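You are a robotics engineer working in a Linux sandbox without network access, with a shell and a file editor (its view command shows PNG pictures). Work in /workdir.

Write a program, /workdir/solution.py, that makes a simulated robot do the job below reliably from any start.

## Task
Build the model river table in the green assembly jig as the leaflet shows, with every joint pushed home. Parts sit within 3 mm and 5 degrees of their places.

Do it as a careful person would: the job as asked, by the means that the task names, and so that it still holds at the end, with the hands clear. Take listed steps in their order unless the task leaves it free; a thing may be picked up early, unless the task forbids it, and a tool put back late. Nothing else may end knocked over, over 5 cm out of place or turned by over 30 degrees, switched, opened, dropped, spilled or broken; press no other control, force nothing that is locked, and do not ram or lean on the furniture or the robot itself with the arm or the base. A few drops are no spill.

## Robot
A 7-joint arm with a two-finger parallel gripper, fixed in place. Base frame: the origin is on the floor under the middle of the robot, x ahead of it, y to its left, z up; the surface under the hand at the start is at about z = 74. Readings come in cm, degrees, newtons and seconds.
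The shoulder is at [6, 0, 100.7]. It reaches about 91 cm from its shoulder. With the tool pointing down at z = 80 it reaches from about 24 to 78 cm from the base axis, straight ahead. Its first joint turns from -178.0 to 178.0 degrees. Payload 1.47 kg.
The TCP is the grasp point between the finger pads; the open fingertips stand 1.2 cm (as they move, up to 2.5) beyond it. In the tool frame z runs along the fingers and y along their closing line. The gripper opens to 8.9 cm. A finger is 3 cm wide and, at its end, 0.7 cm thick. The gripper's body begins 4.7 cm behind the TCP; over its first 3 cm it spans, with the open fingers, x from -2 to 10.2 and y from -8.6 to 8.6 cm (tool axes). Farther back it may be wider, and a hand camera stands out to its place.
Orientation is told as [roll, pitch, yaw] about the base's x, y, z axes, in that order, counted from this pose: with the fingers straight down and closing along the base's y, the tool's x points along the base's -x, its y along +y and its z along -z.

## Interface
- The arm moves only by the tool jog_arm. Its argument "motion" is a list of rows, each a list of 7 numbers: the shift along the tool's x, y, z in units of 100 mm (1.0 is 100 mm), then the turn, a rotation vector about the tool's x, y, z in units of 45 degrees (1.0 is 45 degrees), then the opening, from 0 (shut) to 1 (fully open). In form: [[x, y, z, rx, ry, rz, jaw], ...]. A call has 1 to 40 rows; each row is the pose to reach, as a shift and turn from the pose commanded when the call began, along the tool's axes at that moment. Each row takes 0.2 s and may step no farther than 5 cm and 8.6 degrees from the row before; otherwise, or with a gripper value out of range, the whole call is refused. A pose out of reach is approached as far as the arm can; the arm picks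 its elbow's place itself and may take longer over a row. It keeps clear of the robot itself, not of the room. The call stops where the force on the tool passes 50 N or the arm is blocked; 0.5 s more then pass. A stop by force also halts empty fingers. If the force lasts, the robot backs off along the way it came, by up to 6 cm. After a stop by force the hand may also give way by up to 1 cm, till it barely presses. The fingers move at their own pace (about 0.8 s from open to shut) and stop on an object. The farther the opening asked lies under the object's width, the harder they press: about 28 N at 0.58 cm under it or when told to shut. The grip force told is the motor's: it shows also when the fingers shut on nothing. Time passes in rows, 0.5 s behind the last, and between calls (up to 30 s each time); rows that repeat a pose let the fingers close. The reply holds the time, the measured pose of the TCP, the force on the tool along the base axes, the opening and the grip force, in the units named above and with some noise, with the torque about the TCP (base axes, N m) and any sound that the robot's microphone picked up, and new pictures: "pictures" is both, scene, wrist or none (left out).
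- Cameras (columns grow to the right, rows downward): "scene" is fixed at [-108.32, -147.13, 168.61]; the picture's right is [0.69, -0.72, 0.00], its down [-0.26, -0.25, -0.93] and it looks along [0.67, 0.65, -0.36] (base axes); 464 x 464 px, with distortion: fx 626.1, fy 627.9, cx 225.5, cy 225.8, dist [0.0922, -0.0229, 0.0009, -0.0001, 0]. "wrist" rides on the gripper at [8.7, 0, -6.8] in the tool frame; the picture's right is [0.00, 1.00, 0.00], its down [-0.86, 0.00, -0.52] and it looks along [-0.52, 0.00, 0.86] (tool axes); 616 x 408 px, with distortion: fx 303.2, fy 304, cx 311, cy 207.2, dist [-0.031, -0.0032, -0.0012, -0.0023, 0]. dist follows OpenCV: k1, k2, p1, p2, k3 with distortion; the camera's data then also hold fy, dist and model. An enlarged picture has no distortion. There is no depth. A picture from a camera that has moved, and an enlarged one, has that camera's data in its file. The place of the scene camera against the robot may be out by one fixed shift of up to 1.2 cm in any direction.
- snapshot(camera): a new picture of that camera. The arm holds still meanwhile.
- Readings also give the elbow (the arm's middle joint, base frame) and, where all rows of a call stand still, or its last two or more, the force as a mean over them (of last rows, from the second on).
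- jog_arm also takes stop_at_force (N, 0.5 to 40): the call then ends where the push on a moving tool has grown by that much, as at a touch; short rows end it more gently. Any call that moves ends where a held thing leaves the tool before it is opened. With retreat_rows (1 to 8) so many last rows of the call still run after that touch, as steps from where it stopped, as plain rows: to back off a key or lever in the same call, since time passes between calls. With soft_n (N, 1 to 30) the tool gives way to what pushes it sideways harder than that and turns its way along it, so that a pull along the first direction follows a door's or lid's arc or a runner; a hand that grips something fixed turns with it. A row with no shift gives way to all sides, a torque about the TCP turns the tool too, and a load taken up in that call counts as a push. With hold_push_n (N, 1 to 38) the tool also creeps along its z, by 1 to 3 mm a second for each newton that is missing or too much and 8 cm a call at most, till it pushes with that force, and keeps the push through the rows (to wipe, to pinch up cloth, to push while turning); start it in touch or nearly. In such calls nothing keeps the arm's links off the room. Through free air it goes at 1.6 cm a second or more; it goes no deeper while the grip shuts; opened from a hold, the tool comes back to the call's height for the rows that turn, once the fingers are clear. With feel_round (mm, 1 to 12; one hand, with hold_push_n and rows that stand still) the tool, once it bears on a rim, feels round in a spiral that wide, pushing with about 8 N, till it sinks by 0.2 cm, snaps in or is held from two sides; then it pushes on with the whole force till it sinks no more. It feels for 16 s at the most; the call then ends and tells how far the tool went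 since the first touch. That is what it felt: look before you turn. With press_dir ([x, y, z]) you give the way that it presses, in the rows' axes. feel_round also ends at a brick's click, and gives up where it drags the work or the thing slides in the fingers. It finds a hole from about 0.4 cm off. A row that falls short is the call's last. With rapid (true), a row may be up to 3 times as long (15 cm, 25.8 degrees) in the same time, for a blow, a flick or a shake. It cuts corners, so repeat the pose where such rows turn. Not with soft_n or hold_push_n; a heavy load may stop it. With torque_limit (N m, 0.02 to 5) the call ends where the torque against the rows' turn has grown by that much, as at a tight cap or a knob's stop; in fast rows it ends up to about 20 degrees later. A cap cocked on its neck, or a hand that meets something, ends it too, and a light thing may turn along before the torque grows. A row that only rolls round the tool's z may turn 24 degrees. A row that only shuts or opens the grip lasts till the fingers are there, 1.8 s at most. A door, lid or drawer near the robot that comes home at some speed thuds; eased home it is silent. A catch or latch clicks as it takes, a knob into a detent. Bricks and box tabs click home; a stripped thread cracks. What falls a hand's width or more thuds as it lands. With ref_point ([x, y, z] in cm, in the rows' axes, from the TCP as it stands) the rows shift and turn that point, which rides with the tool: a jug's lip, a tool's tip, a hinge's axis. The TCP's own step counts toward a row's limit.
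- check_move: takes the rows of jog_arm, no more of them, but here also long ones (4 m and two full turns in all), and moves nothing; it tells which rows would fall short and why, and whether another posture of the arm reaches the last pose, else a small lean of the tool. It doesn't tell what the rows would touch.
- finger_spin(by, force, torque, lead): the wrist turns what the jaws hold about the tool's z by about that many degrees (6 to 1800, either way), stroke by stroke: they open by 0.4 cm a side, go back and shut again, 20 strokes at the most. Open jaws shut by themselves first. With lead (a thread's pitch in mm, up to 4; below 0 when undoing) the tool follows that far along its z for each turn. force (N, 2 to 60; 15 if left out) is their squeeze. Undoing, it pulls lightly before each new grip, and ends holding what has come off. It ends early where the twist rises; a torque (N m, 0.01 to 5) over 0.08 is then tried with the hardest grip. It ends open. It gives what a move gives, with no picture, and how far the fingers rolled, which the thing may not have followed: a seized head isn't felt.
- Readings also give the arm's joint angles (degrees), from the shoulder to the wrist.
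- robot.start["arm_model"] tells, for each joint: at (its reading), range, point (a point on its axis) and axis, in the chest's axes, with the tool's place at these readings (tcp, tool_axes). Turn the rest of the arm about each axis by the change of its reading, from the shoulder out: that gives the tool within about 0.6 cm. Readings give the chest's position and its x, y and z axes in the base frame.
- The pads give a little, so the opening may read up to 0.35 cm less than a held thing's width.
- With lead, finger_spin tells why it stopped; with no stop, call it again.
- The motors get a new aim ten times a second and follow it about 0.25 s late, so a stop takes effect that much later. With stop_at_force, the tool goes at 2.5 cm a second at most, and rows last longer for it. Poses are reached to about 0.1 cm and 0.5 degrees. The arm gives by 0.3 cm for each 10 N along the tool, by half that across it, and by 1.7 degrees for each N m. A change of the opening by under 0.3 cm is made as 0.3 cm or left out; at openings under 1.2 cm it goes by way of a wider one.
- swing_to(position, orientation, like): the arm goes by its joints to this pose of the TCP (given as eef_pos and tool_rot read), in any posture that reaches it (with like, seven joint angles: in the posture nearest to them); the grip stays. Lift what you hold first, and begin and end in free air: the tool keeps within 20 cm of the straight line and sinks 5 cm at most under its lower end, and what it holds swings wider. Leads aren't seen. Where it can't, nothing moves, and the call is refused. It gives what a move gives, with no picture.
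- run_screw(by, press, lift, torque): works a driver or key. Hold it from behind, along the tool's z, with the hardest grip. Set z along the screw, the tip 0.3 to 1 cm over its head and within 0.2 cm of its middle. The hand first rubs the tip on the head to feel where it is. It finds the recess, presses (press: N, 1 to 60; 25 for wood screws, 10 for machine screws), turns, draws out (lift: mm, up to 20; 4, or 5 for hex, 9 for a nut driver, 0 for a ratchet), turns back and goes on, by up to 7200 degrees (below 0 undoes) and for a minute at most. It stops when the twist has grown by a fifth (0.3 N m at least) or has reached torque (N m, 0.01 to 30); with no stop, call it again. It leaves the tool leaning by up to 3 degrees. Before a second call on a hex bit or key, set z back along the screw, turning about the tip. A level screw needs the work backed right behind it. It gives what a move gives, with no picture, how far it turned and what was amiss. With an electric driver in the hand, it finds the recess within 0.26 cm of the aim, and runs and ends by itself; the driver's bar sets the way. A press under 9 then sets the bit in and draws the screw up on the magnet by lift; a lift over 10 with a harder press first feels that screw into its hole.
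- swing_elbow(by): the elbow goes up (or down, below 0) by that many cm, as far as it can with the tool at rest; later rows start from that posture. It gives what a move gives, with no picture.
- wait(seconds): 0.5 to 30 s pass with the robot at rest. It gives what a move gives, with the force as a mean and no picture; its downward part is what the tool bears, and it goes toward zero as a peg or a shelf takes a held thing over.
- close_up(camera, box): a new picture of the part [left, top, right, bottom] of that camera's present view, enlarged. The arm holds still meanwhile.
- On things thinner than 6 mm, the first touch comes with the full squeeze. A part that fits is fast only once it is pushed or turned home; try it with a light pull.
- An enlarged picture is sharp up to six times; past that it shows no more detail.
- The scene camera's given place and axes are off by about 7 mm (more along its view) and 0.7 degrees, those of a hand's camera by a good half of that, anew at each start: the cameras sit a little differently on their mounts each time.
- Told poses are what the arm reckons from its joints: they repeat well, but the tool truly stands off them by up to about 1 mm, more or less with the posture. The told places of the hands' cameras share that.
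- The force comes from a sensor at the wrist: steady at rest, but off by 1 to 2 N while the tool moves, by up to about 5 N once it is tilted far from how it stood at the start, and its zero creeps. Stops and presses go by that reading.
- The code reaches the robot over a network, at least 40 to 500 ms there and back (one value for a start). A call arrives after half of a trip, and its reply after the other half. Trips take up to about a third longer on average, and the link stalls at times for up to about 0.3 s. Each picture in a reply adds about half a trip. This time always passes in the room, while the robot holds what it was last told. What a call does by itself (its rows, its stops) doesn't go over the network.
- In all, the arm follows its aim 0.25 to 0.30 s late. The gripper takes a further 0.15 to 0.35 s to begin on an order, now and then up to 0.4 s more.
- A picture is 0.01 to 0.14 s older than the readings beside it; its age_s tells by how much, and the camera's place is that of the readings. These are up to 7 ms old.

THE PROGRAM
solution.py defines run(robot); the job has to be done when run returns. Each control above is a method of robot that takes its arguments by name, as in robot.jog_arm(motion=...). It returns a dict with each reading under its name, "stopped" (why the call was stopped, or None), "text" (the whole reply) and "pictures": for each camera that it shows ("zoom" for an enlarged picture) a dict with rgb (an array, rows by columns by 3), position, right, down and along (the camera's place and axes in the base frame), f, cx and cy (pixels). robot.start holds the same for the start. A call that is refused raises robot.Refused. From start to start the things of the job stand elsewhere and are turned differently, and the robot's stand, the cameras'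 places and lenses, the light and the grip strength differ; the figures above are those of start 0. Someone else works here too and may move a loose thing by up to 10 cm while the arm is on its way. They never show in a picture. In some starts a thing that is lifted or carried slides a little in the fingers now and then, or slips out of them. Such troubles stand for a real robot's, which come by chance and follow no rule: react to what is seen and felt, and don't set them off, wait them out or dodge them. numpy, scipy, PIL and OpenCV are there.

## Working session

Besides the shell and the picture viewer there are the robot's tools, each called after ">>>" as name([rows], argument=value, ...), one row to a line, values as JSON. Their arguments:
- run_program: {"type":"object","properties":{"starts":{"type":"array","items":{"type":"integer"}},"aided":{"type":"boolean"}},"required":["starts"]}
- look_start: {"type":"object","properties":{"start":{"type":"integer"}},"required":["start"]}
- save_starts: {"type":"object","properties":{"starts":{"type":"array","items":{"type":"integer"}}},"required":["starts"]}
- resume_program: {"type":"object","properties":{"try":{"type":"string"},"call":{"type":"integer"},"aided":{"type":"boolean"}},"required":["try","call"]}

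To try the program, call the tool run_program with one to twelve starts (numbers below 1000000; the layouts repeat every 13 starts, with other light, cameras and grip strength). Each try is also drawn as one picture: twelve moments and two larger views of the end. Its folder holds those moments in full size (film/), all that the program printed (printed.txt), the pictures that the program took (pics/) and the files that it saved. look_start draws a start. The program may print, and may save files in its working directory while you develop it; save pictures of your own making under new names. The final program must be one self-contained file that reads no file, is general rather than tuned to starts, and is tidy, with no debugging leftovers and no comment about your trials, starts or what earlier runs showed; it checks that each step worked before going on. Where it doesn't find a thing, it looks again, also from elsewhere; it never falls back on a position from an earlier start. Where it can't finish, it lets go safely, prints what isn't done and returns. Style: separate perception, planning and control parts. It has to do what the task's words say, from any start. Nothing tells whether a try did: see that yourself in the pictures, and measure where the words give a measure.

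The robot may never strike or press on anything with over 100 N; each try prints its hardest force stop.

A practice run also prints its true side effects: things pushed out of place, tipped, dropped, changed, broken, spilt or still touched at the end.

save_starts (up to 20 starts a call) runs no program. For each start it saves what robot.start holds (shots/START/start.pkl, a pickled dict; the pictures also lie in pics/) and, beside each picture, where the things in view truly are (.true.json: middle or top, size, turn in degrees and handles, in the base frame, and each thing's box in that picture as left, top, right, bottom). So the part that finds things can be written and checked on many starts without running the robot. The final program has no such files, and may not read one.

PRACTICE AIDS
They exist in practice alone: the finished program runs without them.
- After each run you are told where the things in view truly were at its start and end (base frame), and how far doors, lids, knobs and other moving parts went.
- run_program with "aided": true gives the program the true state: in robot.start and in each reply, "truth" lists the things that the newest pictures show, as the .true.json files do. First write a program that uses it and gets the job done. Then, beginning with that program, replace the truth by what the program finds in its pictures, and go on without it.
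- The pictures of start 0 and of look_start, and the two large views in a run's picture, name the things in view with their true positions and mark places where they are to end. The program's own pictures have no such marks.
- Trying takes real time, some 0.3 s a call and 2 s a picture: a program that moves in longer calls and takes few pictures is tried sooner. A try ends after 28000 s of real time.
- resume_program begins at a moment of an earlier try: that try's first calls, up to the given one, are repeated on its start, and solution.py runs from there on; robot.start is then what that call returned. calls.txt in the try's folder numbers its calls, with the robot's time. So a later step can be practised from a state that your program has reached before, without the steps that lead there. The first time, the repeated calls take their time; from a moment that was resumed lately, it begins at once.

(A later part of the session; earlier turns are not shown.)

>>> run_program(starts=[26,27,28,29,30,31,32,33,35,36,37,38])

```text
start 26: the program ran to its end; ended at 2715 s after 1718 calls; force stops 0; side effects: none; picture: runs/038_start26/film.png
truly, at the start (base frame, cm): table foot middle [35.2, -17.3, 75.3], turned 93.0 degrees; table leg middle [56.9, -20.1, 80.5], turned -76.0 degrees; tusk wedge middle [59.3, -30.1, 77.4], turned -76.0 degrees; top bearer middle [41.6, -30.7, 75.6], turned -89.0 degrees; walnut top half middle [47.2, 23.0, 74.8], turned 1.0 degrees; table foot middle [42.7, -24.8, 75.3], turned -90.0 degrees; table leg middle [58.0, -24.9, 80.5], turned -76.0 degrees; top bearer middle [34.9, -43.1, 75.6], turned -18.0 degrees; walnut top half middle [58.8, 43.8, 74.8], turned 1.0 degrees; foot rail middle [40.1, -0.2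, 75.0], turned -87.0 degrees; slotted stretcher middle [34.3, 2.1, 75.1], turned -90.0 degrees; resin river middle [45.3, 33.1, 74.8], turned 2.0 degrees
truly, at the end (base frame, cm): table foot middle [50.9, -6.3, 76.2], turned -90.0 degrees; table leg middle [50.9, 12.7, 81.9], turned 90.0 degrees; top bearer middle [50.9, -6.3, 87.6], turned -90.0 degrees; walnut top half middle [55.1, 3.2, 88.4], turned -90.0 degrees; table foot middle [50.9, 12.7, 76.2], turned 90.0 degrees; table leg middle [50.9, -6.3, 81.9], turned 90.0 degrees; tusk wedge middle [50.9, 13.9, 82.2], turned -90.0 degrees; top bearer middle [50.8, 12.7, 87.6], turned 90.0 degrees; walnut top half middle [46.6, 3.2, 88.4], turned 90.0 degrees; foot rail middle [50.9, 3.2, 76.4], turned 90.0 degrees; slotted stretcher middle [50.9, 3.2, 81.6], turned 90.0 degrees; resin river middle [50.9, 3.2, 88.4], turned -90.0 degrees
truly, parts that move: brown mailer left inner wall turns from 90 (shut) to 0 (open) degrees: 0 at the start, 0 to 0 on the way, 0 at the end
Setback: the bearer slipped out of the fingers.
Setback: the bearer slipped out of the fingers.
Setback: the river slipped out of the fingers.
Setback: the river slipped out of the fingers.
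The table is built, and every part was seen in its seat.
cpu 365 MB 471

start 27: the program ran to its end; ended at 1917 s after 1192 calls; force stops 0; side effects: none; picture: runs/038_start27/film.png
truly, at the start (base frame, cm): table foot middle [36.6, -21.2, 75.3], turned 90.0 degrees; table leg middle [60.1, -23.5, 80.5], turned -109.0 degrees; tusk wedge middle [56.8, -33.3, 77.4], turned -109.0 degrees; top bearer middle [46.5, -25.2, 75.6], turned -7.0 degrees; walnut top half middle [48.9, 20.1, 74.8], turned -2.0 degrees; table foot middle [33.4, -34.2, 75.3], turned 25.0 degrees; table leg middle [58.5, -28.2, 80.5], turned -109.0 degrees; tusk wedge middle [55.4, -37.4, 77.4], turned -109.0 degrees; top bearer middle [36.0, -50.2, 75.6], turned 85.0 degrees; walnut top half middle [48.7, 39.6, 74.8], turned -2.0 degrees; foot rail middle [39.4, 0.9, 75.0], turned -81.0 degrees; slotted stretcher middle [30.1, 1.0, 75.1], turned -100.0 degrees; resin river middle [49.7, 30.3, 74.8], turned 1.0 degrees; leaflet middle [78.6, 6.6, 87.3], turned -90.0 degrees
truly, at the end (base frame, cm): table foot middle [50.8, -11.3, 76.2], turned -90.0 degrees; table leg middle [50.9, 7.7, 81.9], turned -90.0 degrees; tusk wedge middle [50.8, -12.4, 82.1], turned 90.0 degrees; top bearer middle [50.9, -11.3, 87.6], turned 90.0 degrees; walnut top half middle [55.1, -1.7, 88.4], turned -90.0 degrees; table foot middle [50.9, 7.8, 76.2], turned 90.0 degrees; table leg middle [50.9, -11.3, 81.9], turned -90.0 degrees; top bearer middle [50.9, 7.7, 87.6], turned 90.0 degrees; walnut top half middle [46.6, -1.8, 88.4], turned 90.0 degrees; foot rail middle [50.9, -1.8, 76.4], turned -90.0 degrees; slotted stretcher middle [50.9, -1.8, 81.6], turned -90.0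 degrees; resin river middle [50.9, -1.9, 88.4], turned 90.0 degrees
The table is built, and every part was seen in its seat.
cpu 215 MB 465

start 28: the program ran to its end; ended at 1974 s after 1158 calls; force stops 0; side effects: none; picture: runs/038_start28/film.png
truly, at the start (base frame, cm): table foot middle [62.1, 23.6, 75.3], turned -55.0 degrees; table leg middle [67.2, 17.9, 80.5], turned -46.0 degrees; tusk wedge middle [74.3, 10.5, 77.4], turned -46.0 degrees; top bearer middle [71.6, 1.2, 75.6], turned -139.0 degrees; walnut top half middle [29.6, 47.8, 74.8], turned 49.0 degrees; table foot middle [56.2, 13.5, 75.3], turned -117.0 degrees; table leg middle [70.7, 14.3, 80.5], turned -46.0 degrees; tusk wedge middle [77.4, 7.4, 77.4], turned -46.0 degrees; top bearer middle [60.7, -2.1, 75.6], turned 20.0 degrees; walnut top half middle [19.2, 67.7, 74.8], turned 51.0 degrees; foot rail middle [40.2, 30.8, 75.0], turned 130.0 degrees; slotted stretcher middle [34.5, 21.5, 75.1], turned -43.0 degrees; resin river middle [26.2, 60.4, 74.8], turned 45.0 degrees
truly, at the end (base frame, cm): table foot middle [41.1, 45.0, 76.2], turned -45.0 degrees; table leg middle [41.1, 45.0, 81.9], turned 135.0 degrees; tusk wedge middle [55.4, 30.7, 82.1], turned 135.0 degrees; top bearer middle [41.1, 45.0, 87.6], turned -44.0 degrees; walnut top half middle [50.8, 41.3, 88.4], turned -45.0 degrees; table foot middle [54.5, 31.5, 76.2], turned -45.0 degrees; table leg middle [54.5, 31.5, 81.9], turned 135.0 degrees; top bearer middle [54.6, 31.5, 87.6], turned 135.0 degrees; walnut top half middle [44.8, 35.2, 88.4], turned 135.0 degrees; foot rail middle [47.8, 38.2, 76.4], turned 135.0 degrees; slotted stretcher middle [47.8, 38.2, 81.6], turned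 -45.0 degrees; resin river middle [47.8, 38.2, 88.4], turned -45.0 degrees
The table is built, and every part was seen in its seat.
cpu 185 MB 455

start 29: the program ran to its end; ended at 1475 s after 1059 calls; force stops 0; side effects: none; picture: runs/038_start29/film.png
truly, at the start (base frame, cm): table foot middle [59.3, 19.5, 75.3], turned -41.0 degrees; table leg middle [67.5, 18.6, 80.5], turned -42.0 degrees; tusk wedge middle [75.2, 11.7, 77.4], turned -42.0 degrees; top bearer middle [70.7, -1.4, 75.6], turned 32.0 degrees; walnut top half middle [33.5, 41.2, 74.8], turned -135.0 degrees; table foot middle [31.4, 17.8, 75.3], turned 83.0 degrees; table leg middle [71.2, 15.2, 80.5], turned -42.0 degrees; tusk wedge middle [78.5, 8.8, 77.4], turned -42.0 degrees; top bearer middle [85.3, 1.2, 75.6], turned 125.0 degrees; walnut top half middle [19.0, 60.7, 74.8], turned 46.0 degrees; foot rail middle [43.6, 20.0, 75.0], turned 135.0 degrees; slotted stretcher middle [47.0, 4.0, 75.1], turned 146.0 degrees; resin river middle [27.0, 52.4, 74.8], turned 49.0 degrees; slotted block middle [73.1, 13.6, 75.0], turned -42.0 degrees
truly, at the end (base frame, cm): table foot middle [41.1, 37.9, 76.2], turned 135.0 degrees; table leg middle [41.1, 37.9, 81.9], turned 135.0 degrees; tusk wedge middle [55.3, 23.6, 82.2], turned 135.0 degrees; top bearer middle [54.5, 24.4, 87.6], turned 135.0 degrees; walnut top half middle [50.8, 34.2, 88.4], turned -45.0 degrees; table foot middle [54.5, 24.4, 76.2], turned 135.0 degrees; table leg middle [54.5, 24.4, 81.9], turned 135.0 degrees; tusk wedge middle [40.3, 38.8, 82.1], turned -45.0 degrees; top bearer middle [41.1, 37.9, 87.6], turned -45.0 degrees; walnut top half middle [44.8, 28.1, 88.4],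 turned 135.0 degrees; foot rail middle [47.8, 31.1, 76.4], turned 135.0 degrees; slotted stretcher middle [47.8, 31.2, 81.6], turned 135.0 degrees; resin river middle [47.8, 31.1, 88.4], turned -45.0 degrees
The table is built, and every part was seen in its seat.
cpu 185 MB 453

start 30: the program ran to its end; ended at 1923 s after 1350 calls; force stops 0; side effects: none; picture: runs/038_start30/film.png
truly, at the start (base frame, cm): table foot middle [56.3, 17.3, 75.3], turned -58.0 degrees; table leg middle [66.7, 26.0, 80.5], turned -43.0 degrees; tusk wedge middle [74.2, 19.0, 77.4], turned -43.0 degrees; top bearer middle [60.3, 40.5, 75.6], turned -126.0 degrees; walnut top half middle [30.3, 55.2, 74.8], turned 46.0 degrees; table foot middle [62.9, 10.7, 75.3], turned -17.0 degrees; table leg middle [70.3, 22.6, 80.5], turned -43.0 degrees; tusk wedge middle [77.4, 16.0, 77.4], turned -43.0 degrees; top bearer middle [82.7, 4.8, 75.6], turned -174.0 degrees; walnut top half middle [27.2, 81.4, 74.8], turned -128.0 degrees; foot rail middle [35.4, 28.0, 75.0], turned -47.0 degrees; slotted stretcher middle [31.9, 25.3, 75.1], turned -44.0 degrees; resin river middle [21.7, 60.3, 74.8], turned 43.0 degrees
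truly, at the end (base frame, cm): table foot middle [54.6, 31.5, 76.2], turned -45.0 degrees; table leg middle [41.1, 44.9, 81.9], turned 135.0 degrees; top bearer middle [54.5, 31.5, 87.6], turned -45.0 degrees; walnut top half middle [50.8, 41.3, 88.4], turned -45.0 degrees; table foot middle [41.1, 44.9, 76.2], turned 135.0 degrees; table leg middle [54.5, 31.5, 81.9], turned 135.0 degrees; tusk wedge middle [40.2, 45.7, 82.1], turned -45.0 degrees; top bearer middle [41.1, 44.9, 87.6], turned -45.0 degrees; walnut top half middle [44.8, 35.2, 88.4], turned 135.0 degrees; foot rail middle [47.8, 38.2, 76.4], turned -45.0 degrees; slotted stretcher middle [47.8, 38.2, 81.6], turned -45.0 degrees; resin river middle [47.9, 38.3, 88.4], turned 135.0 degrees
Setback: the fingers missed the foot rail.
Setback: the walnut half slipped out of the fingers.
The table is built, and every part was seen in its seat.
cpu 228 MB 458

start 31: the program ran to its end; ended at 1967 s after 893 calls; force stops 0; side effects: none; picture: runs/038_start31/film.png
truly, at the start (base frame, cm): table foot middle [53.7, 10.9, 75.3], turned -124.0 degrees; table leg middle [69.2, 27.2, 80.5], turned -46.0 degrees; tusk wedge middle [76.4, 19.8, 77.4], turned -46.0 degrees; top bearer middle [60.6, 14.1, 75.6], turned 44.0 degrees; walnut top half middle [29.1, 44.6, 74.8], turned 47.0 degrees; table foot middle [84.8, 34.9, 75.3], turned -123.0 degrees; table leg middle [72.7, 23.6, 80.5], turned -46.0 degrees; tusk wedge middle [79.4, 16.7, 77.4], turned -46.0 degrees; top bearer middle [62.9, -0.4, 75.6], turned -119.0 degrees; walnut top half middle [20.7, 70.8, 74.8], turned -141.0 degrees; foot rail middle [42.9, 28.6, 75.0], turned -42.0 degrees; slotted stretcher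 middle [34.5, 23.0, 75.1], turned 147.0 degrees; resin river middle [30.2, 63.7, 74.8], turned 43.0 degrees
truly, at the end (base frame, cm): table foot middle [54.5, 31.5, 76.2], turned -45.0 degrees; table leg middle [69.2, 27.2, 80.5], turned -46.0 degrees; tusk wedge middle [76.4, 19.8, 77.4], turned -46.0 degrees; top bearer middle [60.6, 14.1, 75.6], turned 44.0 degrees; walnut top half middle [29.1, 44.6, 74.8], turned 47.0 degrees; table foot middle [84.8, 34.9, 75.3], turned -123.0 degrees; table leg middle [72.7, 23.6, 80.5], turned -46.0 degrees; tusk wedge middle [79.4, 16.7, 77.4], turned -46.0 degrees; top bearer middle [62.9, -0.4, 75.6], turned -119.0 degrees; walnut top half middle [20.7, 70.8, 74.8], turned -141.0 degrees; foot rail middle [42.9, 28.6, 75.0], turned -42.0 degrees; slotted stretcher middle [34.5, 23.0, 75.1], turned 147.0 degrees; resin river middle [30.2, 63.7, 74.8], turned 43.0 degrees
Setback: the fingers missed the leg.
Setback: the leg is nowhere to be seen.
Setback: the leg is nowhere to be seen.
Setback: the leg is nowhere to be seen.
Not done: fitting a foot, fitting a foot rail, fitting a leg, fitting a leg, fitting a stretcher, fitting a wedge, fitting a wedge, fitting a bearer, fitting a bearer, fitting a walnut half, fitting a walnut half, fitting a river
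cpu 371 MB 395

start 32: the program ran to its end; ended at 1756 s after 1167 calls; force stops 0; side effects: none; picture: runs/038_start32/film.png
truly, at the start (base frame, cm): table foot middle [44.8, 23.1, 75.3], turned -61.0 degrees; table leg middle [62.3, 29.4, 80.5], turned -36.0 degrees; tusk wedge middle [70.7, 23.4, 77.4], turned -36.0 degrees; top bearer middle [49.2, 5.6, 75.6], turned -35.0 degrees; walnut top half middle [18.2, 48.5, 74.8], turned 43.0 degrees; table foot middle [52.5, 21.7, 75.3], turned -41.0 degrees; table leg middle [66.4, 26.5, 80.5], turned -36.0 degrees; tusk wedge middle [74.2, 20.9, 77.4], turned -36.0 degrees; top bearer middle [56.9, 0.5, 75.6], turned 125.0 degrees; walnut top half middle [5.5, 66.6, 74.8], turned 43.0 degrees; foot rail middle [30.2, 32.6, 75.0], turned -38.0 degrees; slotted stretcher middle [29.4, 22.3, 75.1], turned 143.0 degrees; resin river middle [10.2, 58.1, 74.8], turned 45.0 degrees
truly, at the end (base frame, cm): table foot middle [44.0, 35.0, 76.2], turned -45.0 degrees; table leg middle [30.5, 48.5, 81.9], turned 135.0 degrees; tusk wedge middle [44.8, 34.3, 82.2], turned 135.0 degrees; top bearer middle [44.0, 35.0, 87.6], turned 135.0 degrees; walnut top half middle [40.3, 44.8, 88.4], turned -45.0 degrees; table foot middle [30.5, 48.5, 76.2], turned 135.0 degrees; table leg middle [44.0, 35.0, 81.9], turned 135.0 degrees; tusk wedge middle [29.7, 49.3, 82.1], turned -45.0 degrees; top bearer middle [30.5, 48.5, 87.6], turned -45.0 degrees; walnut top half middle [34.2, 38.7, 88.4], turned 135.0 degrees; foot rail middle [37.2, 41.7, 76.4], turned 135.0 degrees; slotted stretcher middle [37.2, 41.8, 81.6], turned -45.0 degrees; resin river middle [37.3, 41.7, 88.4], turned 135.0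 degrees
Setback: the foot slipped out of the fingers.
The table is built, and every part was seen in its seat.
cpu 195 MB 461

start 33: the program ran to its end; ended at 1716 s after 1173 calls; force stops 0; side effects: none; picture: runs/038_start33/film.png
truly, at the start (base frame, cm): table foot middle [47.2, -27.0, 75.3], turned -14.0 degrees; table leg middle [59.9, -28.5, 80.5], turned -90.0 degrees; tusk wedge middle [59.9, -38.8, 77.4], turned -90.0 degrees; top bearer middle [47.3, -53.8, 75.6], turned 86.0 degrees; walnut top half middle [46.9, 13.1, 74.8], turned 176.0 degrees; table foot middle [43.7, -38.8, 75.3], turned 94.0 degrees; table leg middle [59.9, -33.5, 80.5], turned -90.0 degrees; tusk wedge middle [59.9, -43.2, 77.4], turned -90.0 degrees; top bearer middle [42.2, -45.9, 75.6], turned -80.0 degrees; walnut top half middle [49.0, 33.6, 74.8], turned 5.0 degrees; foot rail middle [39.7, -9.0, 75.0], turned -89.0 degrees; slotted stretcher middle [30.3, -16.6, 75.1], turned 95.0 degrees; resin river middle [45.7, 23.1, 74.8], turned -6.0 degrees; leaflet middle [77.8, 2.9, 87.3], turned -90.0 degrees
truly, at the end (base frame, cm): table foot middle [50.8, -16.3, 76.2], turned 90.0 degrees; table leg middle [50.9, 2.7, 81.9], turned 90.0 degrees; top bearer middle [50.8, 2.7, 87.6], turned 91.0 degrees; walnut top half middle [55.1, -6.7, 88.4], turned -90.0 degrees; table foot middle [50.8, 2.7, 76.2], turned -90.0 degrees; table leg middle [50.9, -16.3, 81.9], turned 90.0 degrees; tusk wedge middle [50.8, 3.9, 82.0], turned -90.0 degrees; top bearer middle [50.9, -16.3, 87.6], turned 91.0 degrees; walnut top half middle [46.5, -6.8, 88.4], turned 90.0 degrees; foot rail middle [50.8, -6.8, 76.4], turned -90.0 degrees; slotted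 stretcher middle [50.8, -6.7, 81.6], turned 90.0 degrees; resin river middle [50.8, -6.8, 88.4], turned -90.0 degrees
Setback: the foot slipped out of the fingers.
The table is built, and every part was seen in its seat.
cpu 201 MB 465

start 35: the program ran to its end; ended at 2045 s after 1217 calls; force stops 0; side effects: none; picture: runs/038_start35/film.png
truly, at the start (base frame, cm): table foot middle [48.3, -16.4, 75.3], turned 81.0 degrees; table leg middle [59.6, -23.2, 80.5], turned -90.0 degrees; tusk wedge middle [59.7, -33.5, 77.4], turned -90.0 degrees; top bearer middle [41.1, -23.5, 75.6], turned -96.0 degrees; walnut top half middle [48.3, 25.2, 74.8], turned 0.0 degrees; table foot middle [63.3, 1.5, 75.3], turned 35.0 degrees; table leg middle [59.7, -28.2, 80.5], turned -90.0 degrees; tusk wedge middle [59.7, -37.9, 77.4], turned -90.0 degrees; top bearer middle [32.4, -40.7, 75.6], turned 151.0 degrees; walnut top half middle [50.0, 46.9, 74.8], turned 0.0 degrees; foot rail middle [40.8, 6.8, 75.0], turned -97.0 degrees; slotted stretcher middle [33.5, 3.7, 75.1], turned -97.0 degrees; resin river middle [50.7, 34.2, 74.8], turned 5.0 degrees; slotted block middle [59.7, -30.7, 75.0], turned -90.0 degrees
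truly, at the end (base frame, cm): table foot middle [50.9, -6.3, 76.2], turned 90.0 degrees; table leg middle [50.9, 12.7, 81.9], turned 90.0 degrees; tusk wedge middle [51.0, -7.5, 81.9], turned 90.0 degrees; top bearer middle [50.9, -6.3, 87.6], turned -90.0 degrees; walnut top half middle [55.1, 3.2, 88.4], turned -90.0 degrees; table foot middle [50.9, 12.7, 76.2], turned 90.0 degrees; table leg middle [50.9, -6.3, 81.9], turned 90.0 degrees; tusk wedge middle [50.9, 13.9, 82.0], turned -90.0 degrees; top bearer middle [50.8, 12.7, 87.6], turned -90.0 degrees; walnut top half middle [46.6, 3.2, 88.4], turned 90.0 degrees; foot rail middle [50.9, 3.2, 76.4], turned 90.0 degrees; slotted stretcher middle [50.9, 3.2, 81.6], turned 90.0 degrees; resin river middle [50.9, 3.1, 88.4], turned 90.0 degrees
Setback: the fingers missed the bearer.
The table is built, and every part was seen in its seat.
cpu 194 MB 468

start 36: the program ran to its end; ended at 1735 s after 1252 calls; force stops 0; side effects: none; picture: runs/038_start36/film.png
truly, at the start (base frame, cm): table foot middle [51.4, 16.3, 75.3], turned 153.0 degrees; table leg middle [63.0, 17.6, 80.5], turned -45.0 degrees; tusk wedge middle [70.4, 10.4, 77.4], turned -45.0 degrees; top bearer middle [83.8, 3.5, 75.6], turned 120.0 degrees; walnut top half middle [28.5, 44.7, 74.8], turned 47.0 degrees; table foot middle [59.4, -3.3, 75.3], turned -27.0 degrees; table leg middle [66.6, 14.1, 80.5], turned -45.0 degrees; tusk wedge middle [73.5, 7.3, 77.4], turned -45.0 degrees; top bearer middle [86.4, 24.6, 75.6], turned 47.0 degrees; walnut top half middle [12.3, 65.4, 74.8], turned -133.0 degrees; foot rail middle [35.5, 26.3, 75.0], turned -45.0 degrees; slotted stretcher middle [37.3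, 13.9, 75.1], turned -57.0 degrees; resin river middle [26.0, 59.4, 74.8], turned 38.0 degrees
truly, at the end (base frame, cm): table foot middle [51.0, 27.9, 76.2], turned -45.0 degrees; table leg middle [37.5, 41.3, 81.9], turned 135.0 degrees; top bearer middle [37.5, 41.3, 87.6], turned -44.0 degrees; walnut top half middle [47.2, 37.6, 88.4], turned -45.0 degrees; table foot middle [37.5, 41.4, 76.2], turned 135.0 degrees; table leg middle [51.0, 27.9, 81.9], turned 135.0 degrees; tusk wedge middle [36.7, 42.2, 82.1], turned -45.0 degrees; top bearer middle [51.0, 27.9, 87.6], turned 135.0 degrees; walnut top half middle [41.3, 31.5, 88.4], turned 135.0 degrees; foot rail middle [44.3, 34.6, 76.4], turned -45.0 degrees; slotted stretcher middle [44.3, 34.6, 81.6], turned -45.0 degrees; resin river middle [44.3, 34.5, 88.4], turned 135.0 degrees
truly, parts that move: brown mailer left inner wall turns from 90 (shut) to 0 (open) degrees: 0 at the start, 0 to 0 on the way, 0 at the end
Setback: the fingers missed the bearer.
The table is built, and every part was seen in its seat.
cpu 210 MB 463

start 37: the program ran to its end; ended at 1622 s after 1004 calls; force stops 0; side effects: none; picture: runs/038_start37/film.png
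truly, at the start (base frame, cm): table foot middle [36.2, -40.1, 75.3], turned 88.0 degrees; table leg middle [57.3, -19.8, 80.5], turned -90.0 degrees; tusk wedge middle [57.3, -30.1, 77.4], turned -90.0 degrees; top bearer middle [42.6, -23.8, 75.6], turned 124.0 degrees; walnut top half middle [48.3, 25.2, 74.8], turned 0.0 degrees; table foot middle [28.5, -23.2, 75.3], turned 173.0 degrees; table leg middle [57.3, -24.8, 80.5], turned -90.0 degrees; tusk wedge middle [57.3, -34.5, 77.4], turned -90.0 degrees; top bearer middle [49.4, -45.1, 75.6], turned -135.0 degrees; walnut top half middle [48.3, 43.2, 74.8], turned 0.0 degrees; foot rail middle [36.3, 3.0, 75.0], turned -67.0 degrees; slotted stretcher middle [27.1, 13.6, 75.1], turned 96.0 degrees; resin river middle [48.3, 34.7, 74.8], turned 0.0 degrees; leaflet middle [76.7, 3.2, 87.3], turned -90.0 degrees; slotted block middle [57.3, -27.3, 75.0], turned -90.0 degrees
truly, at the end (base frame, cm): table foot middle [50.8, 12.8, 76.2], turned -90.0 degrees; table leg middle [50.8, 12.8, 81.9], turned 90.0 degrees; tusk wedge middle [51.0, -7.4, 82.4], turned 90.0 degrees; top bearer middle [42.6, -23.8, 75.6], turned 124.0 degrees; walnut top half middle [48.3, 25.2, 74.8], turned 0.0 degrees; table foot middle [50.9, -6.3, 76.2], turned -90.0 degrees; table leg middle [50.9, -6.3, 81.9], turned 90.0 degrees; tusk wedge middle [30.9, -37.7, 76.6], turned -60.0 degrees; top bearer middle [49.4, -45.1, 75.6], turned -135.0 degrees; walnut top half middle [48.3, 43.2, 74.8], turned 0.0 degrees; foot rail middle [50.9, 3.2, 76.4], turned 90.0 degrees; slotted stretcher middle [50.9, 3.2, 81.6], turned 90.0 degrees; resin river middle [48.3, 34.7, 74.8], turned 0.0 degrees
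Setback: the fingers missed the stretcher.
Setback: the wedge is not in its seat.
Setback: the fingers missed the wedge.
Setback: the wedge is not where it was.
Setback: the wedge can't be brought to where it can be taken.
Not done: fitting a wedge, fitting a wedge, fitting a bearer, fitting a bearer, fitting a walnut half, fitting a walnut half, fitting a river
cpu 244 MB 345

start 38: the program ran to its end; ended at 1658 s after 1107 calls; force stops 0; side effects: none; picture: runs/038_start38/film.png
truly, at the start (base frame, cm): table foot middle [43.4, -23.1, 75.3], turned 94.0 degrees; table leg middle [59.4, -17.3, 80.5], turned -93.0 degrees; tusk wedge middle [58.8, -27.5, 77.4], turned -93.0 degrees; top bearer middle [35.2, -33.9, 75.6], turned 162.0 degrees; walnut top half middle [46.7, 23.2, 74.8], turned 9.0 degrees; table foot middle [71.4, -39.0, 75.3], turned -22.0 degrees; table leg middle [59.1, -22.2, 80.5], turned -93.0 degrees; tusk wedge middle [58.6, -31.9, 77.4], turned -93.0 degrees; top bearer middle [51.0, -43.2, 75.6], turned 24.0 degrees; walnut top half middle [41.6, 43.6, 74.8], turned -3.0 degrees; foot rail middle [40.6, 3.2, 75.0], turned -95.0 degrees; slotted stretcher middle [30.9, 0.4, 75.1], turned 72.0 degrees; resin river middle [47.3, 33.6, 74.8], turned 3.0 degrees; slotted block middle [59.0, -24.7, 75.0], turned -93.0 degrees
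truly, at the end (base frame, cm): table foot middle [50.8, -6.3, 76.2], turned -90.0 degrees; table leg middle [50.8, 12.7, 81.9], turned -90.0 degrees; tusk wedge middle [50.8, -7.5, 82.1], turned 90.0 degrees; top bearer middle [50.7, -6.3, 87.6], turned -90.0 degrees; walnut top half middle [55.0, 3.2, 88.4], turned -90.0 degrees; table foot middle [50.8, 12.7, 76.2], turned 90.0 degrees; table leg middle [50.7, -6.3, 81.9], turned -90.0 degrees; tusk wedge middle [50.8, 13.9, 82.2], turned -90.0 degrees; top bearer middle [50.8, 12.7, 87.6], turned 90.0 degrees; walnut top half middle [46.5, 3.3, 88.4], turned 90.0 degrees; foot rail middle [50.8, 3.2, 76.4], turned 90.0 degrees; slotted stretcher middle [50.8, 3.2, 81.6], turned -90.0 degrees; resin river middle [50.7, 3.2, 88.4], turned 90.0 degrees
The table is built, and every part was seen in its seat.
cpu 171 MB 455
```

```bash
cd /workdir; ls; wc -l src/*; cat dev/summ.sh; ls runs | tail -15
```

```text
dev
pics
runs
shots
solution.py
src
start0
   155 src/00_head.py
   239 src/10_models.py
    22 src/15_kinds.py
   198 src/20_vision.py
   151 src/25_detect.py
   243 src/30_locate.py
    62 src/40_kinematics.py
   634 src/45_plan.py
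    82 src/60_arm.py
    47 src/65_eye.py
   242 src/70_hand.py
   209 src/75_scout.py
   131 src/80_job.py
     8 src/90_run.py
  2423 total
#!/bin/bash
cd /workdir; for r in runs/$1*; do echo -n "${r#runs/}: "; awk '/^==== /{printf " |%s",($2=="step"?$3:substr($2,1,1) substr($3,1,2))} /^down /{if($2>0.15)printf " %s",$2} /^pushed/{printf "p%s",$2} /^pressed/{printf " P"} /^wedge down/{printf " %s",substr($3,1,1)} /^Setback/{printf " SB"} /^spot None/{printf " none"} /^The table/{printf " BUILT"}' $r/log.txt; echo; done
035_start22
036_start22
037_start18
038_start26
038_start27
038_start28
038_start29
038_start30
038_start31
038_start32
038_start33
038_start35
038_start36
038_start37
038_start38
```

```bash
cd /workdir; cat runs/038_start31/log.txt | cut -c1-220 | head -150
```

```text
identified jig [48.36 38.29 74.75] 0.62 0.67 0.53
identified jig [48.35 38.31 74.75] 0.55 0.6 0.51
identified walnut half [29.58 44.88 74.8 ] 0.79 0.95 0.71
identified walnut half [21.22 71.35 74.8 ] 0.78 0.93 0.65
identified foot rail [43.28 28.46 75.03] 0.7 0.86 0.3
identified stretcher [34.85 22.88 75.1 ] 0.64 0.83 0.34
identified bearer [61.14 13.96 75.55] 0.6 0.84 0.79
identified foot [54.18 10.73 75.3 ] 0.59 0.81 0.69
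identified bearer [63.38 -0.75 75.55] 0.57 0.82 0.66
identified slotted block [75.08 21.69 75.  ] 0.55 0.74 0.54
identified river [30.77 64.07 74.8 ] 0.52 0.86 0.63
identified foot [85.58 34.92 75.3 ] 0.38 0.68 0.57
slips [0.08 0.13 0.16 0.06 0.07 0.1 ]
calibration [ 0.01  0.   -0.    0.01  0.02  0.04] [4, 4, 3, 2, 3, 4, 4, 4] [-0.18  0.04 -0.74  0.18 -0.26 -0.02] [ 47.89  38.16  74.92   0.1   -0.05 -45.09] [0.   0.   0.01]
identified walnut half [29.08 44.62 74.8 ] 0.87 0.96 0.82
identified walnut half [20.74 70.76 74.8 ] 0.79 0.9 0.85
identified foot rail [42.87 28.63 75.03] 0.74 0.89 0.72
identified stretcher [34.51 23.04 75.1 ] 0.71 0.88 0.53
identified bearer [62.94 -0.42 75.55] 0.67 0.85 0.78
identified foot [53.7  10.95 75.3 ] 0.61 0.8 0.65
identified bearer [60.61 14.15 75.55] 0.6 0.8 0.75
identified slotted block [74.43 21.81 75.  ] 0.57 0.75 0.66
identified river [30.28 63.68 74.8 ] 0.57 0.87 0.79
identified foot [84.84 34.89 75.3 ] 0.44 0.77 0.68
[c90]
==== step 0 foot t 136.4
[k1] sight foot [-0.09  0.03  0.03 -0.01  0.01 -0.03] 0.92 0.85
at grip foot 0.0 4.2 True [ 0.01  0.04 -0.02 -0.01 -0.01  0.03] 0.68 0.58 [-0.02  0.   -0.02 -0.44  0.09  0.01]
shut 2.59 2.6 27.8 [-0.1, 0.1, -0.4]
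[k2] hold [-0.01  0.06  0.    0.01  0.04  0.1 ] 0.88 0.86
[k3] hold [-0.   -0.01  0.    0.02  0.04 -0.  ] 0.87 0.79
hover (0, 0) [-0.05 -0.03  0.01 -0.15 -0.13 -0.08]
stopped: stopped in row 13: the force on the tool changed by as much as was asked; the commanded pose now lies on the row's line, as far along as the tool got 0.22 0.17 [-0.3, 0.0, 0.0] 2.59
down 0.01 [-0.05 -0.02  0.21 -0.15 -0.03 -0.08] [-0.3, -0.1, -0.1]
[k4] inspect foot [-0.03  0.06  0.02  0.08  0.01 -0.11] 0.89 0.73 248.2 0.01
[c138]
==== relocate leg t 222.9
[k5] sight leg [ 0.14 -0.08 -0.01 -0.1  -0.64 -0.11] 0.82 0.67
clasp 1.46 2.6 [ 0. -0. -1.] [-3.08  0.   10.4 ]
at grip leg 1.46 2.6 True [ 0.04 -0.   -0.01 -0.1  -0.   -0.19] 0.64 0.11 [-0.02 -0.04  0.02 -0.04 -0.03 -0.2 ]
Setback: the fingers missed the leg.
[c151]
loose bearer 0.76 0.68 866.0 0.13
loose slotted block 0.81 0.75 413.1 0.13
loose foot 0.74 0.64 593.4 0.18
loose leg 0.69 0.6 511.8 0.12
loose wedge 0.73 0.63 73.2 0.13
loose wedge 0.63 0.46 87.3 0.16
[k6] search leg 6 [np.float32(0.82)] [0.18 0.18 0.18 0.18 0.17 0.16 0.15 0.15]
overview 55 0.78 [25.67 85.93 78.06]
loose walnut half 0.83 0.72 415.0 0.14
loose river 0.85 0.8 249.5 0.1
[k7] search leg 5 [np.float32(1.0)] [0.27 0.26 0.17 0.17 0.16 0.16 0.15 0.14]
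overview 55 0.64 [17.93 79.25 80.1 ]
loose walnut half 0.81 0.72 773.75 0.03
loose river 0.84 0.71 339.5 0.03
[k8] search leg 6 [np.float32(1.0)] [0.24 0.16 0.16 0.15 0.13 0.13 0.13 0.13]
overview 55 0.58 [59.25 54.61 79.13]
loose walnut half 0.79 0.66 247.0 0.1
[k9] search leg 6 [np.float32(0.56)] [0.26 0.25 0.23 0.16 0.16 0.13 0.13 0.14]
overview 42 0.9 [12.14 77.75 79.89]
loose walnut half 0.81 0.76 739.75 0.02
[k10] search leg 6 [np.float32(1.0)] [0.17 0.16 0.16 0.15 0.14 0.14 0.14 0.13]
overview 42 0.78 [20.09 82.61 76.31]
loose walnut half 0.81 0.67 659.75 0.03
[k11] search leg 6 [np.float32(1.0)] [0.2  0.18 0.18 0.16 0.14 0.14 0.13 0.11]
overview 42 0.63 [ 8.   72.32 84.56]
loose walnut half 0.82 0.78 825.75 0.03
[k12] search leg 6 [np.float32(1.0)] [0.18 0.16 0.13 0.13 0.13 0.11 0.11 0.1 ]
Setback: the leg is nowhere to be seen.
[c404]
loose bearer 0.8 0.75 866.6 0.04
loose slotted block 0.79 0.72 413.4 0.05
loose foot 0.73 0.65 597.6 0.04
loose leg 0.68 0.61 509.4 0.03
loose wedge 0.76 0.65 72.0 0.05
loose wedge 0.64 0.42 86.6 0.04
[k13] search leg 6 [np.float32(0.82)] [0.24 0.22 0.17 0.16 0.16 0.15 0.13 0.13]
overview 55 0.8 [25.11 85.34 78.15]
loose walnut half 0.83 0.72 429.25 0.04
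loose river 0.82 0.79 258.0 0.02
[k14] search leg 5 [np.float32(1.0)] [0.26 0.25 0.22 0.19 0.15 0.14 0.12 0.1 ]
overview 55 0.66 [17.76 79.12 80.27]
loose walnut half 0.79 0.68 776.0 0.05
loose river 0.76 0.61 354.75 0.01
[k15] search leg 6 [np.float32(0.98)] [0.2  0.19 0.17 0.16 0.15 0.14 0.14 0.13]
overview 55 0.64 [30.4  91.15 79.83]
loose walnut half 0.81 0.67 126.0 0.06
[k16] search leg 2 [np.float32(0.82)] [0.54 0.51 0.51 0.51 0.49 0.45 0.39 0.39]
[k17] found [  51.12   86.45   78.46   -7.75 -124.99  -93.45] [ 0.38  0.9  -0.23] 0.0 0.0
overview 42 0.91 [12.14 77.77 79.78]
loose walnut half 0.77 0.73 741.0 0.03
[k18] search leg 6 [np.float32(1.0)] [0.18 0.17 0.17 0.17 0.16 0.15 0.15 0.14]
overview 42 0.78 [20.12 82.61 76.25]
loose walnut half 0.83 0.66 657.25 0.02
[k19] search leg 6 [np.float32(1.0)] [0.14 0.13 0.12 0.12 0.12 0.12 0.1  0.09]
overview 42 0.64 [ 8.18 72.49 84.19]
loose walnut half 0.83 0.8 827.5 0.01
[k20] search leg 6 [np.float32(1.0)] [0.17 0.16 0.13 0.13 0.12 0.12 0.12 0.11]
Setback: the leg is nowhere to be seen.
[c641]
loose bearer 0.77 0.72 866.2 0.02
loose slotted block 0.77 0.69 414.3 0.03
loose foot 0.71 0.65 598.8 0.03
loose leg 0.66 0.58 510.0 0.02
loose wedge 0.76 0.64 72.0 0.04
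loose wedge 0.62 0.46 86.3 0.04
[k21] search leg 6 [np.float32(0.82)] [0.19 0.18 0.16 0.16 0.14 0.13 0.13 0.12]
overview 55 0.79 [25.08 85.34 78.13]
loose walnut half 0.84 0.73 428.5 0.05
loose river 0.83 0.78 257.25 0.04
[k22] search leg 5 [np.float32(1.0)] [0.28 0.24 0.23 0.19 0.19 0.17 0.16 0.14]
overview 55 0.65 [30.24 90.98 80.22]
loose walnut half 0.82 0.66 127.5 0.03
[k23] search leg 2 [np.float32(0.82)] [0.48 0.48 0.46 0.45 0.43 0.38 0.38 0.35]
[k24] found [ 49.78  84.63  79.06 -97.12 -10.03  44.33] [-0.4  -0.92 -0.07] 0.73 0.0
overview 55 0.65 [17.71 78.99 80.31]
loose walnut half 0.81 0.74 776.25 0.02
loose river 0.8 0.65 357.25 0.03
[k25] search leg 6 [np.float32(0.98)] [0.2  0.19 0.18 0.17 0.15 0.15 0.15 0.15]
swing by [-43.67   1.83  39.8   -0.2    4.32   1.07  -3.93]
overview 42 0.91 [12.24 77.83 79.57]
loose walnut half 0.81 0.76 740.25 0.02
[k26] search leg 6 [np.float32(1.0)] [0.18 0.17 0.16 0.15 0.14 0.14 0.14 0.14]
overview 42 0.77 [20.26 82.62 76.34]
loose walnut half 0.81 0.67 657.25 0.05
[k27] search leg 6 [np.float32(1.0)] [0.22 0.19 0.18 0.16 0.14 0.13 0.11 0.1 ]
overview 42 0.66 [ 7.99 72.61 84.43]
loose walnut half 0.83 0.76 817.0 0.04
[k28] search leg 6 [np.float32(1.0)] [0.13 0.12 0.12 0.11 0.11 0.1  0.1  0.09]
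Setback: the leg is nowhere to be seen.
[c883]
Not done: fitting a foot, fitting a foot rail, fitting a leg, fitting a leg, fitting a stretcher, fitting a wedge, fitting a wedge, fitting a bearer, fitting a bearer, fitting a walnut half, fitting a walnut half, fittin
cpu 371 MB 395
```

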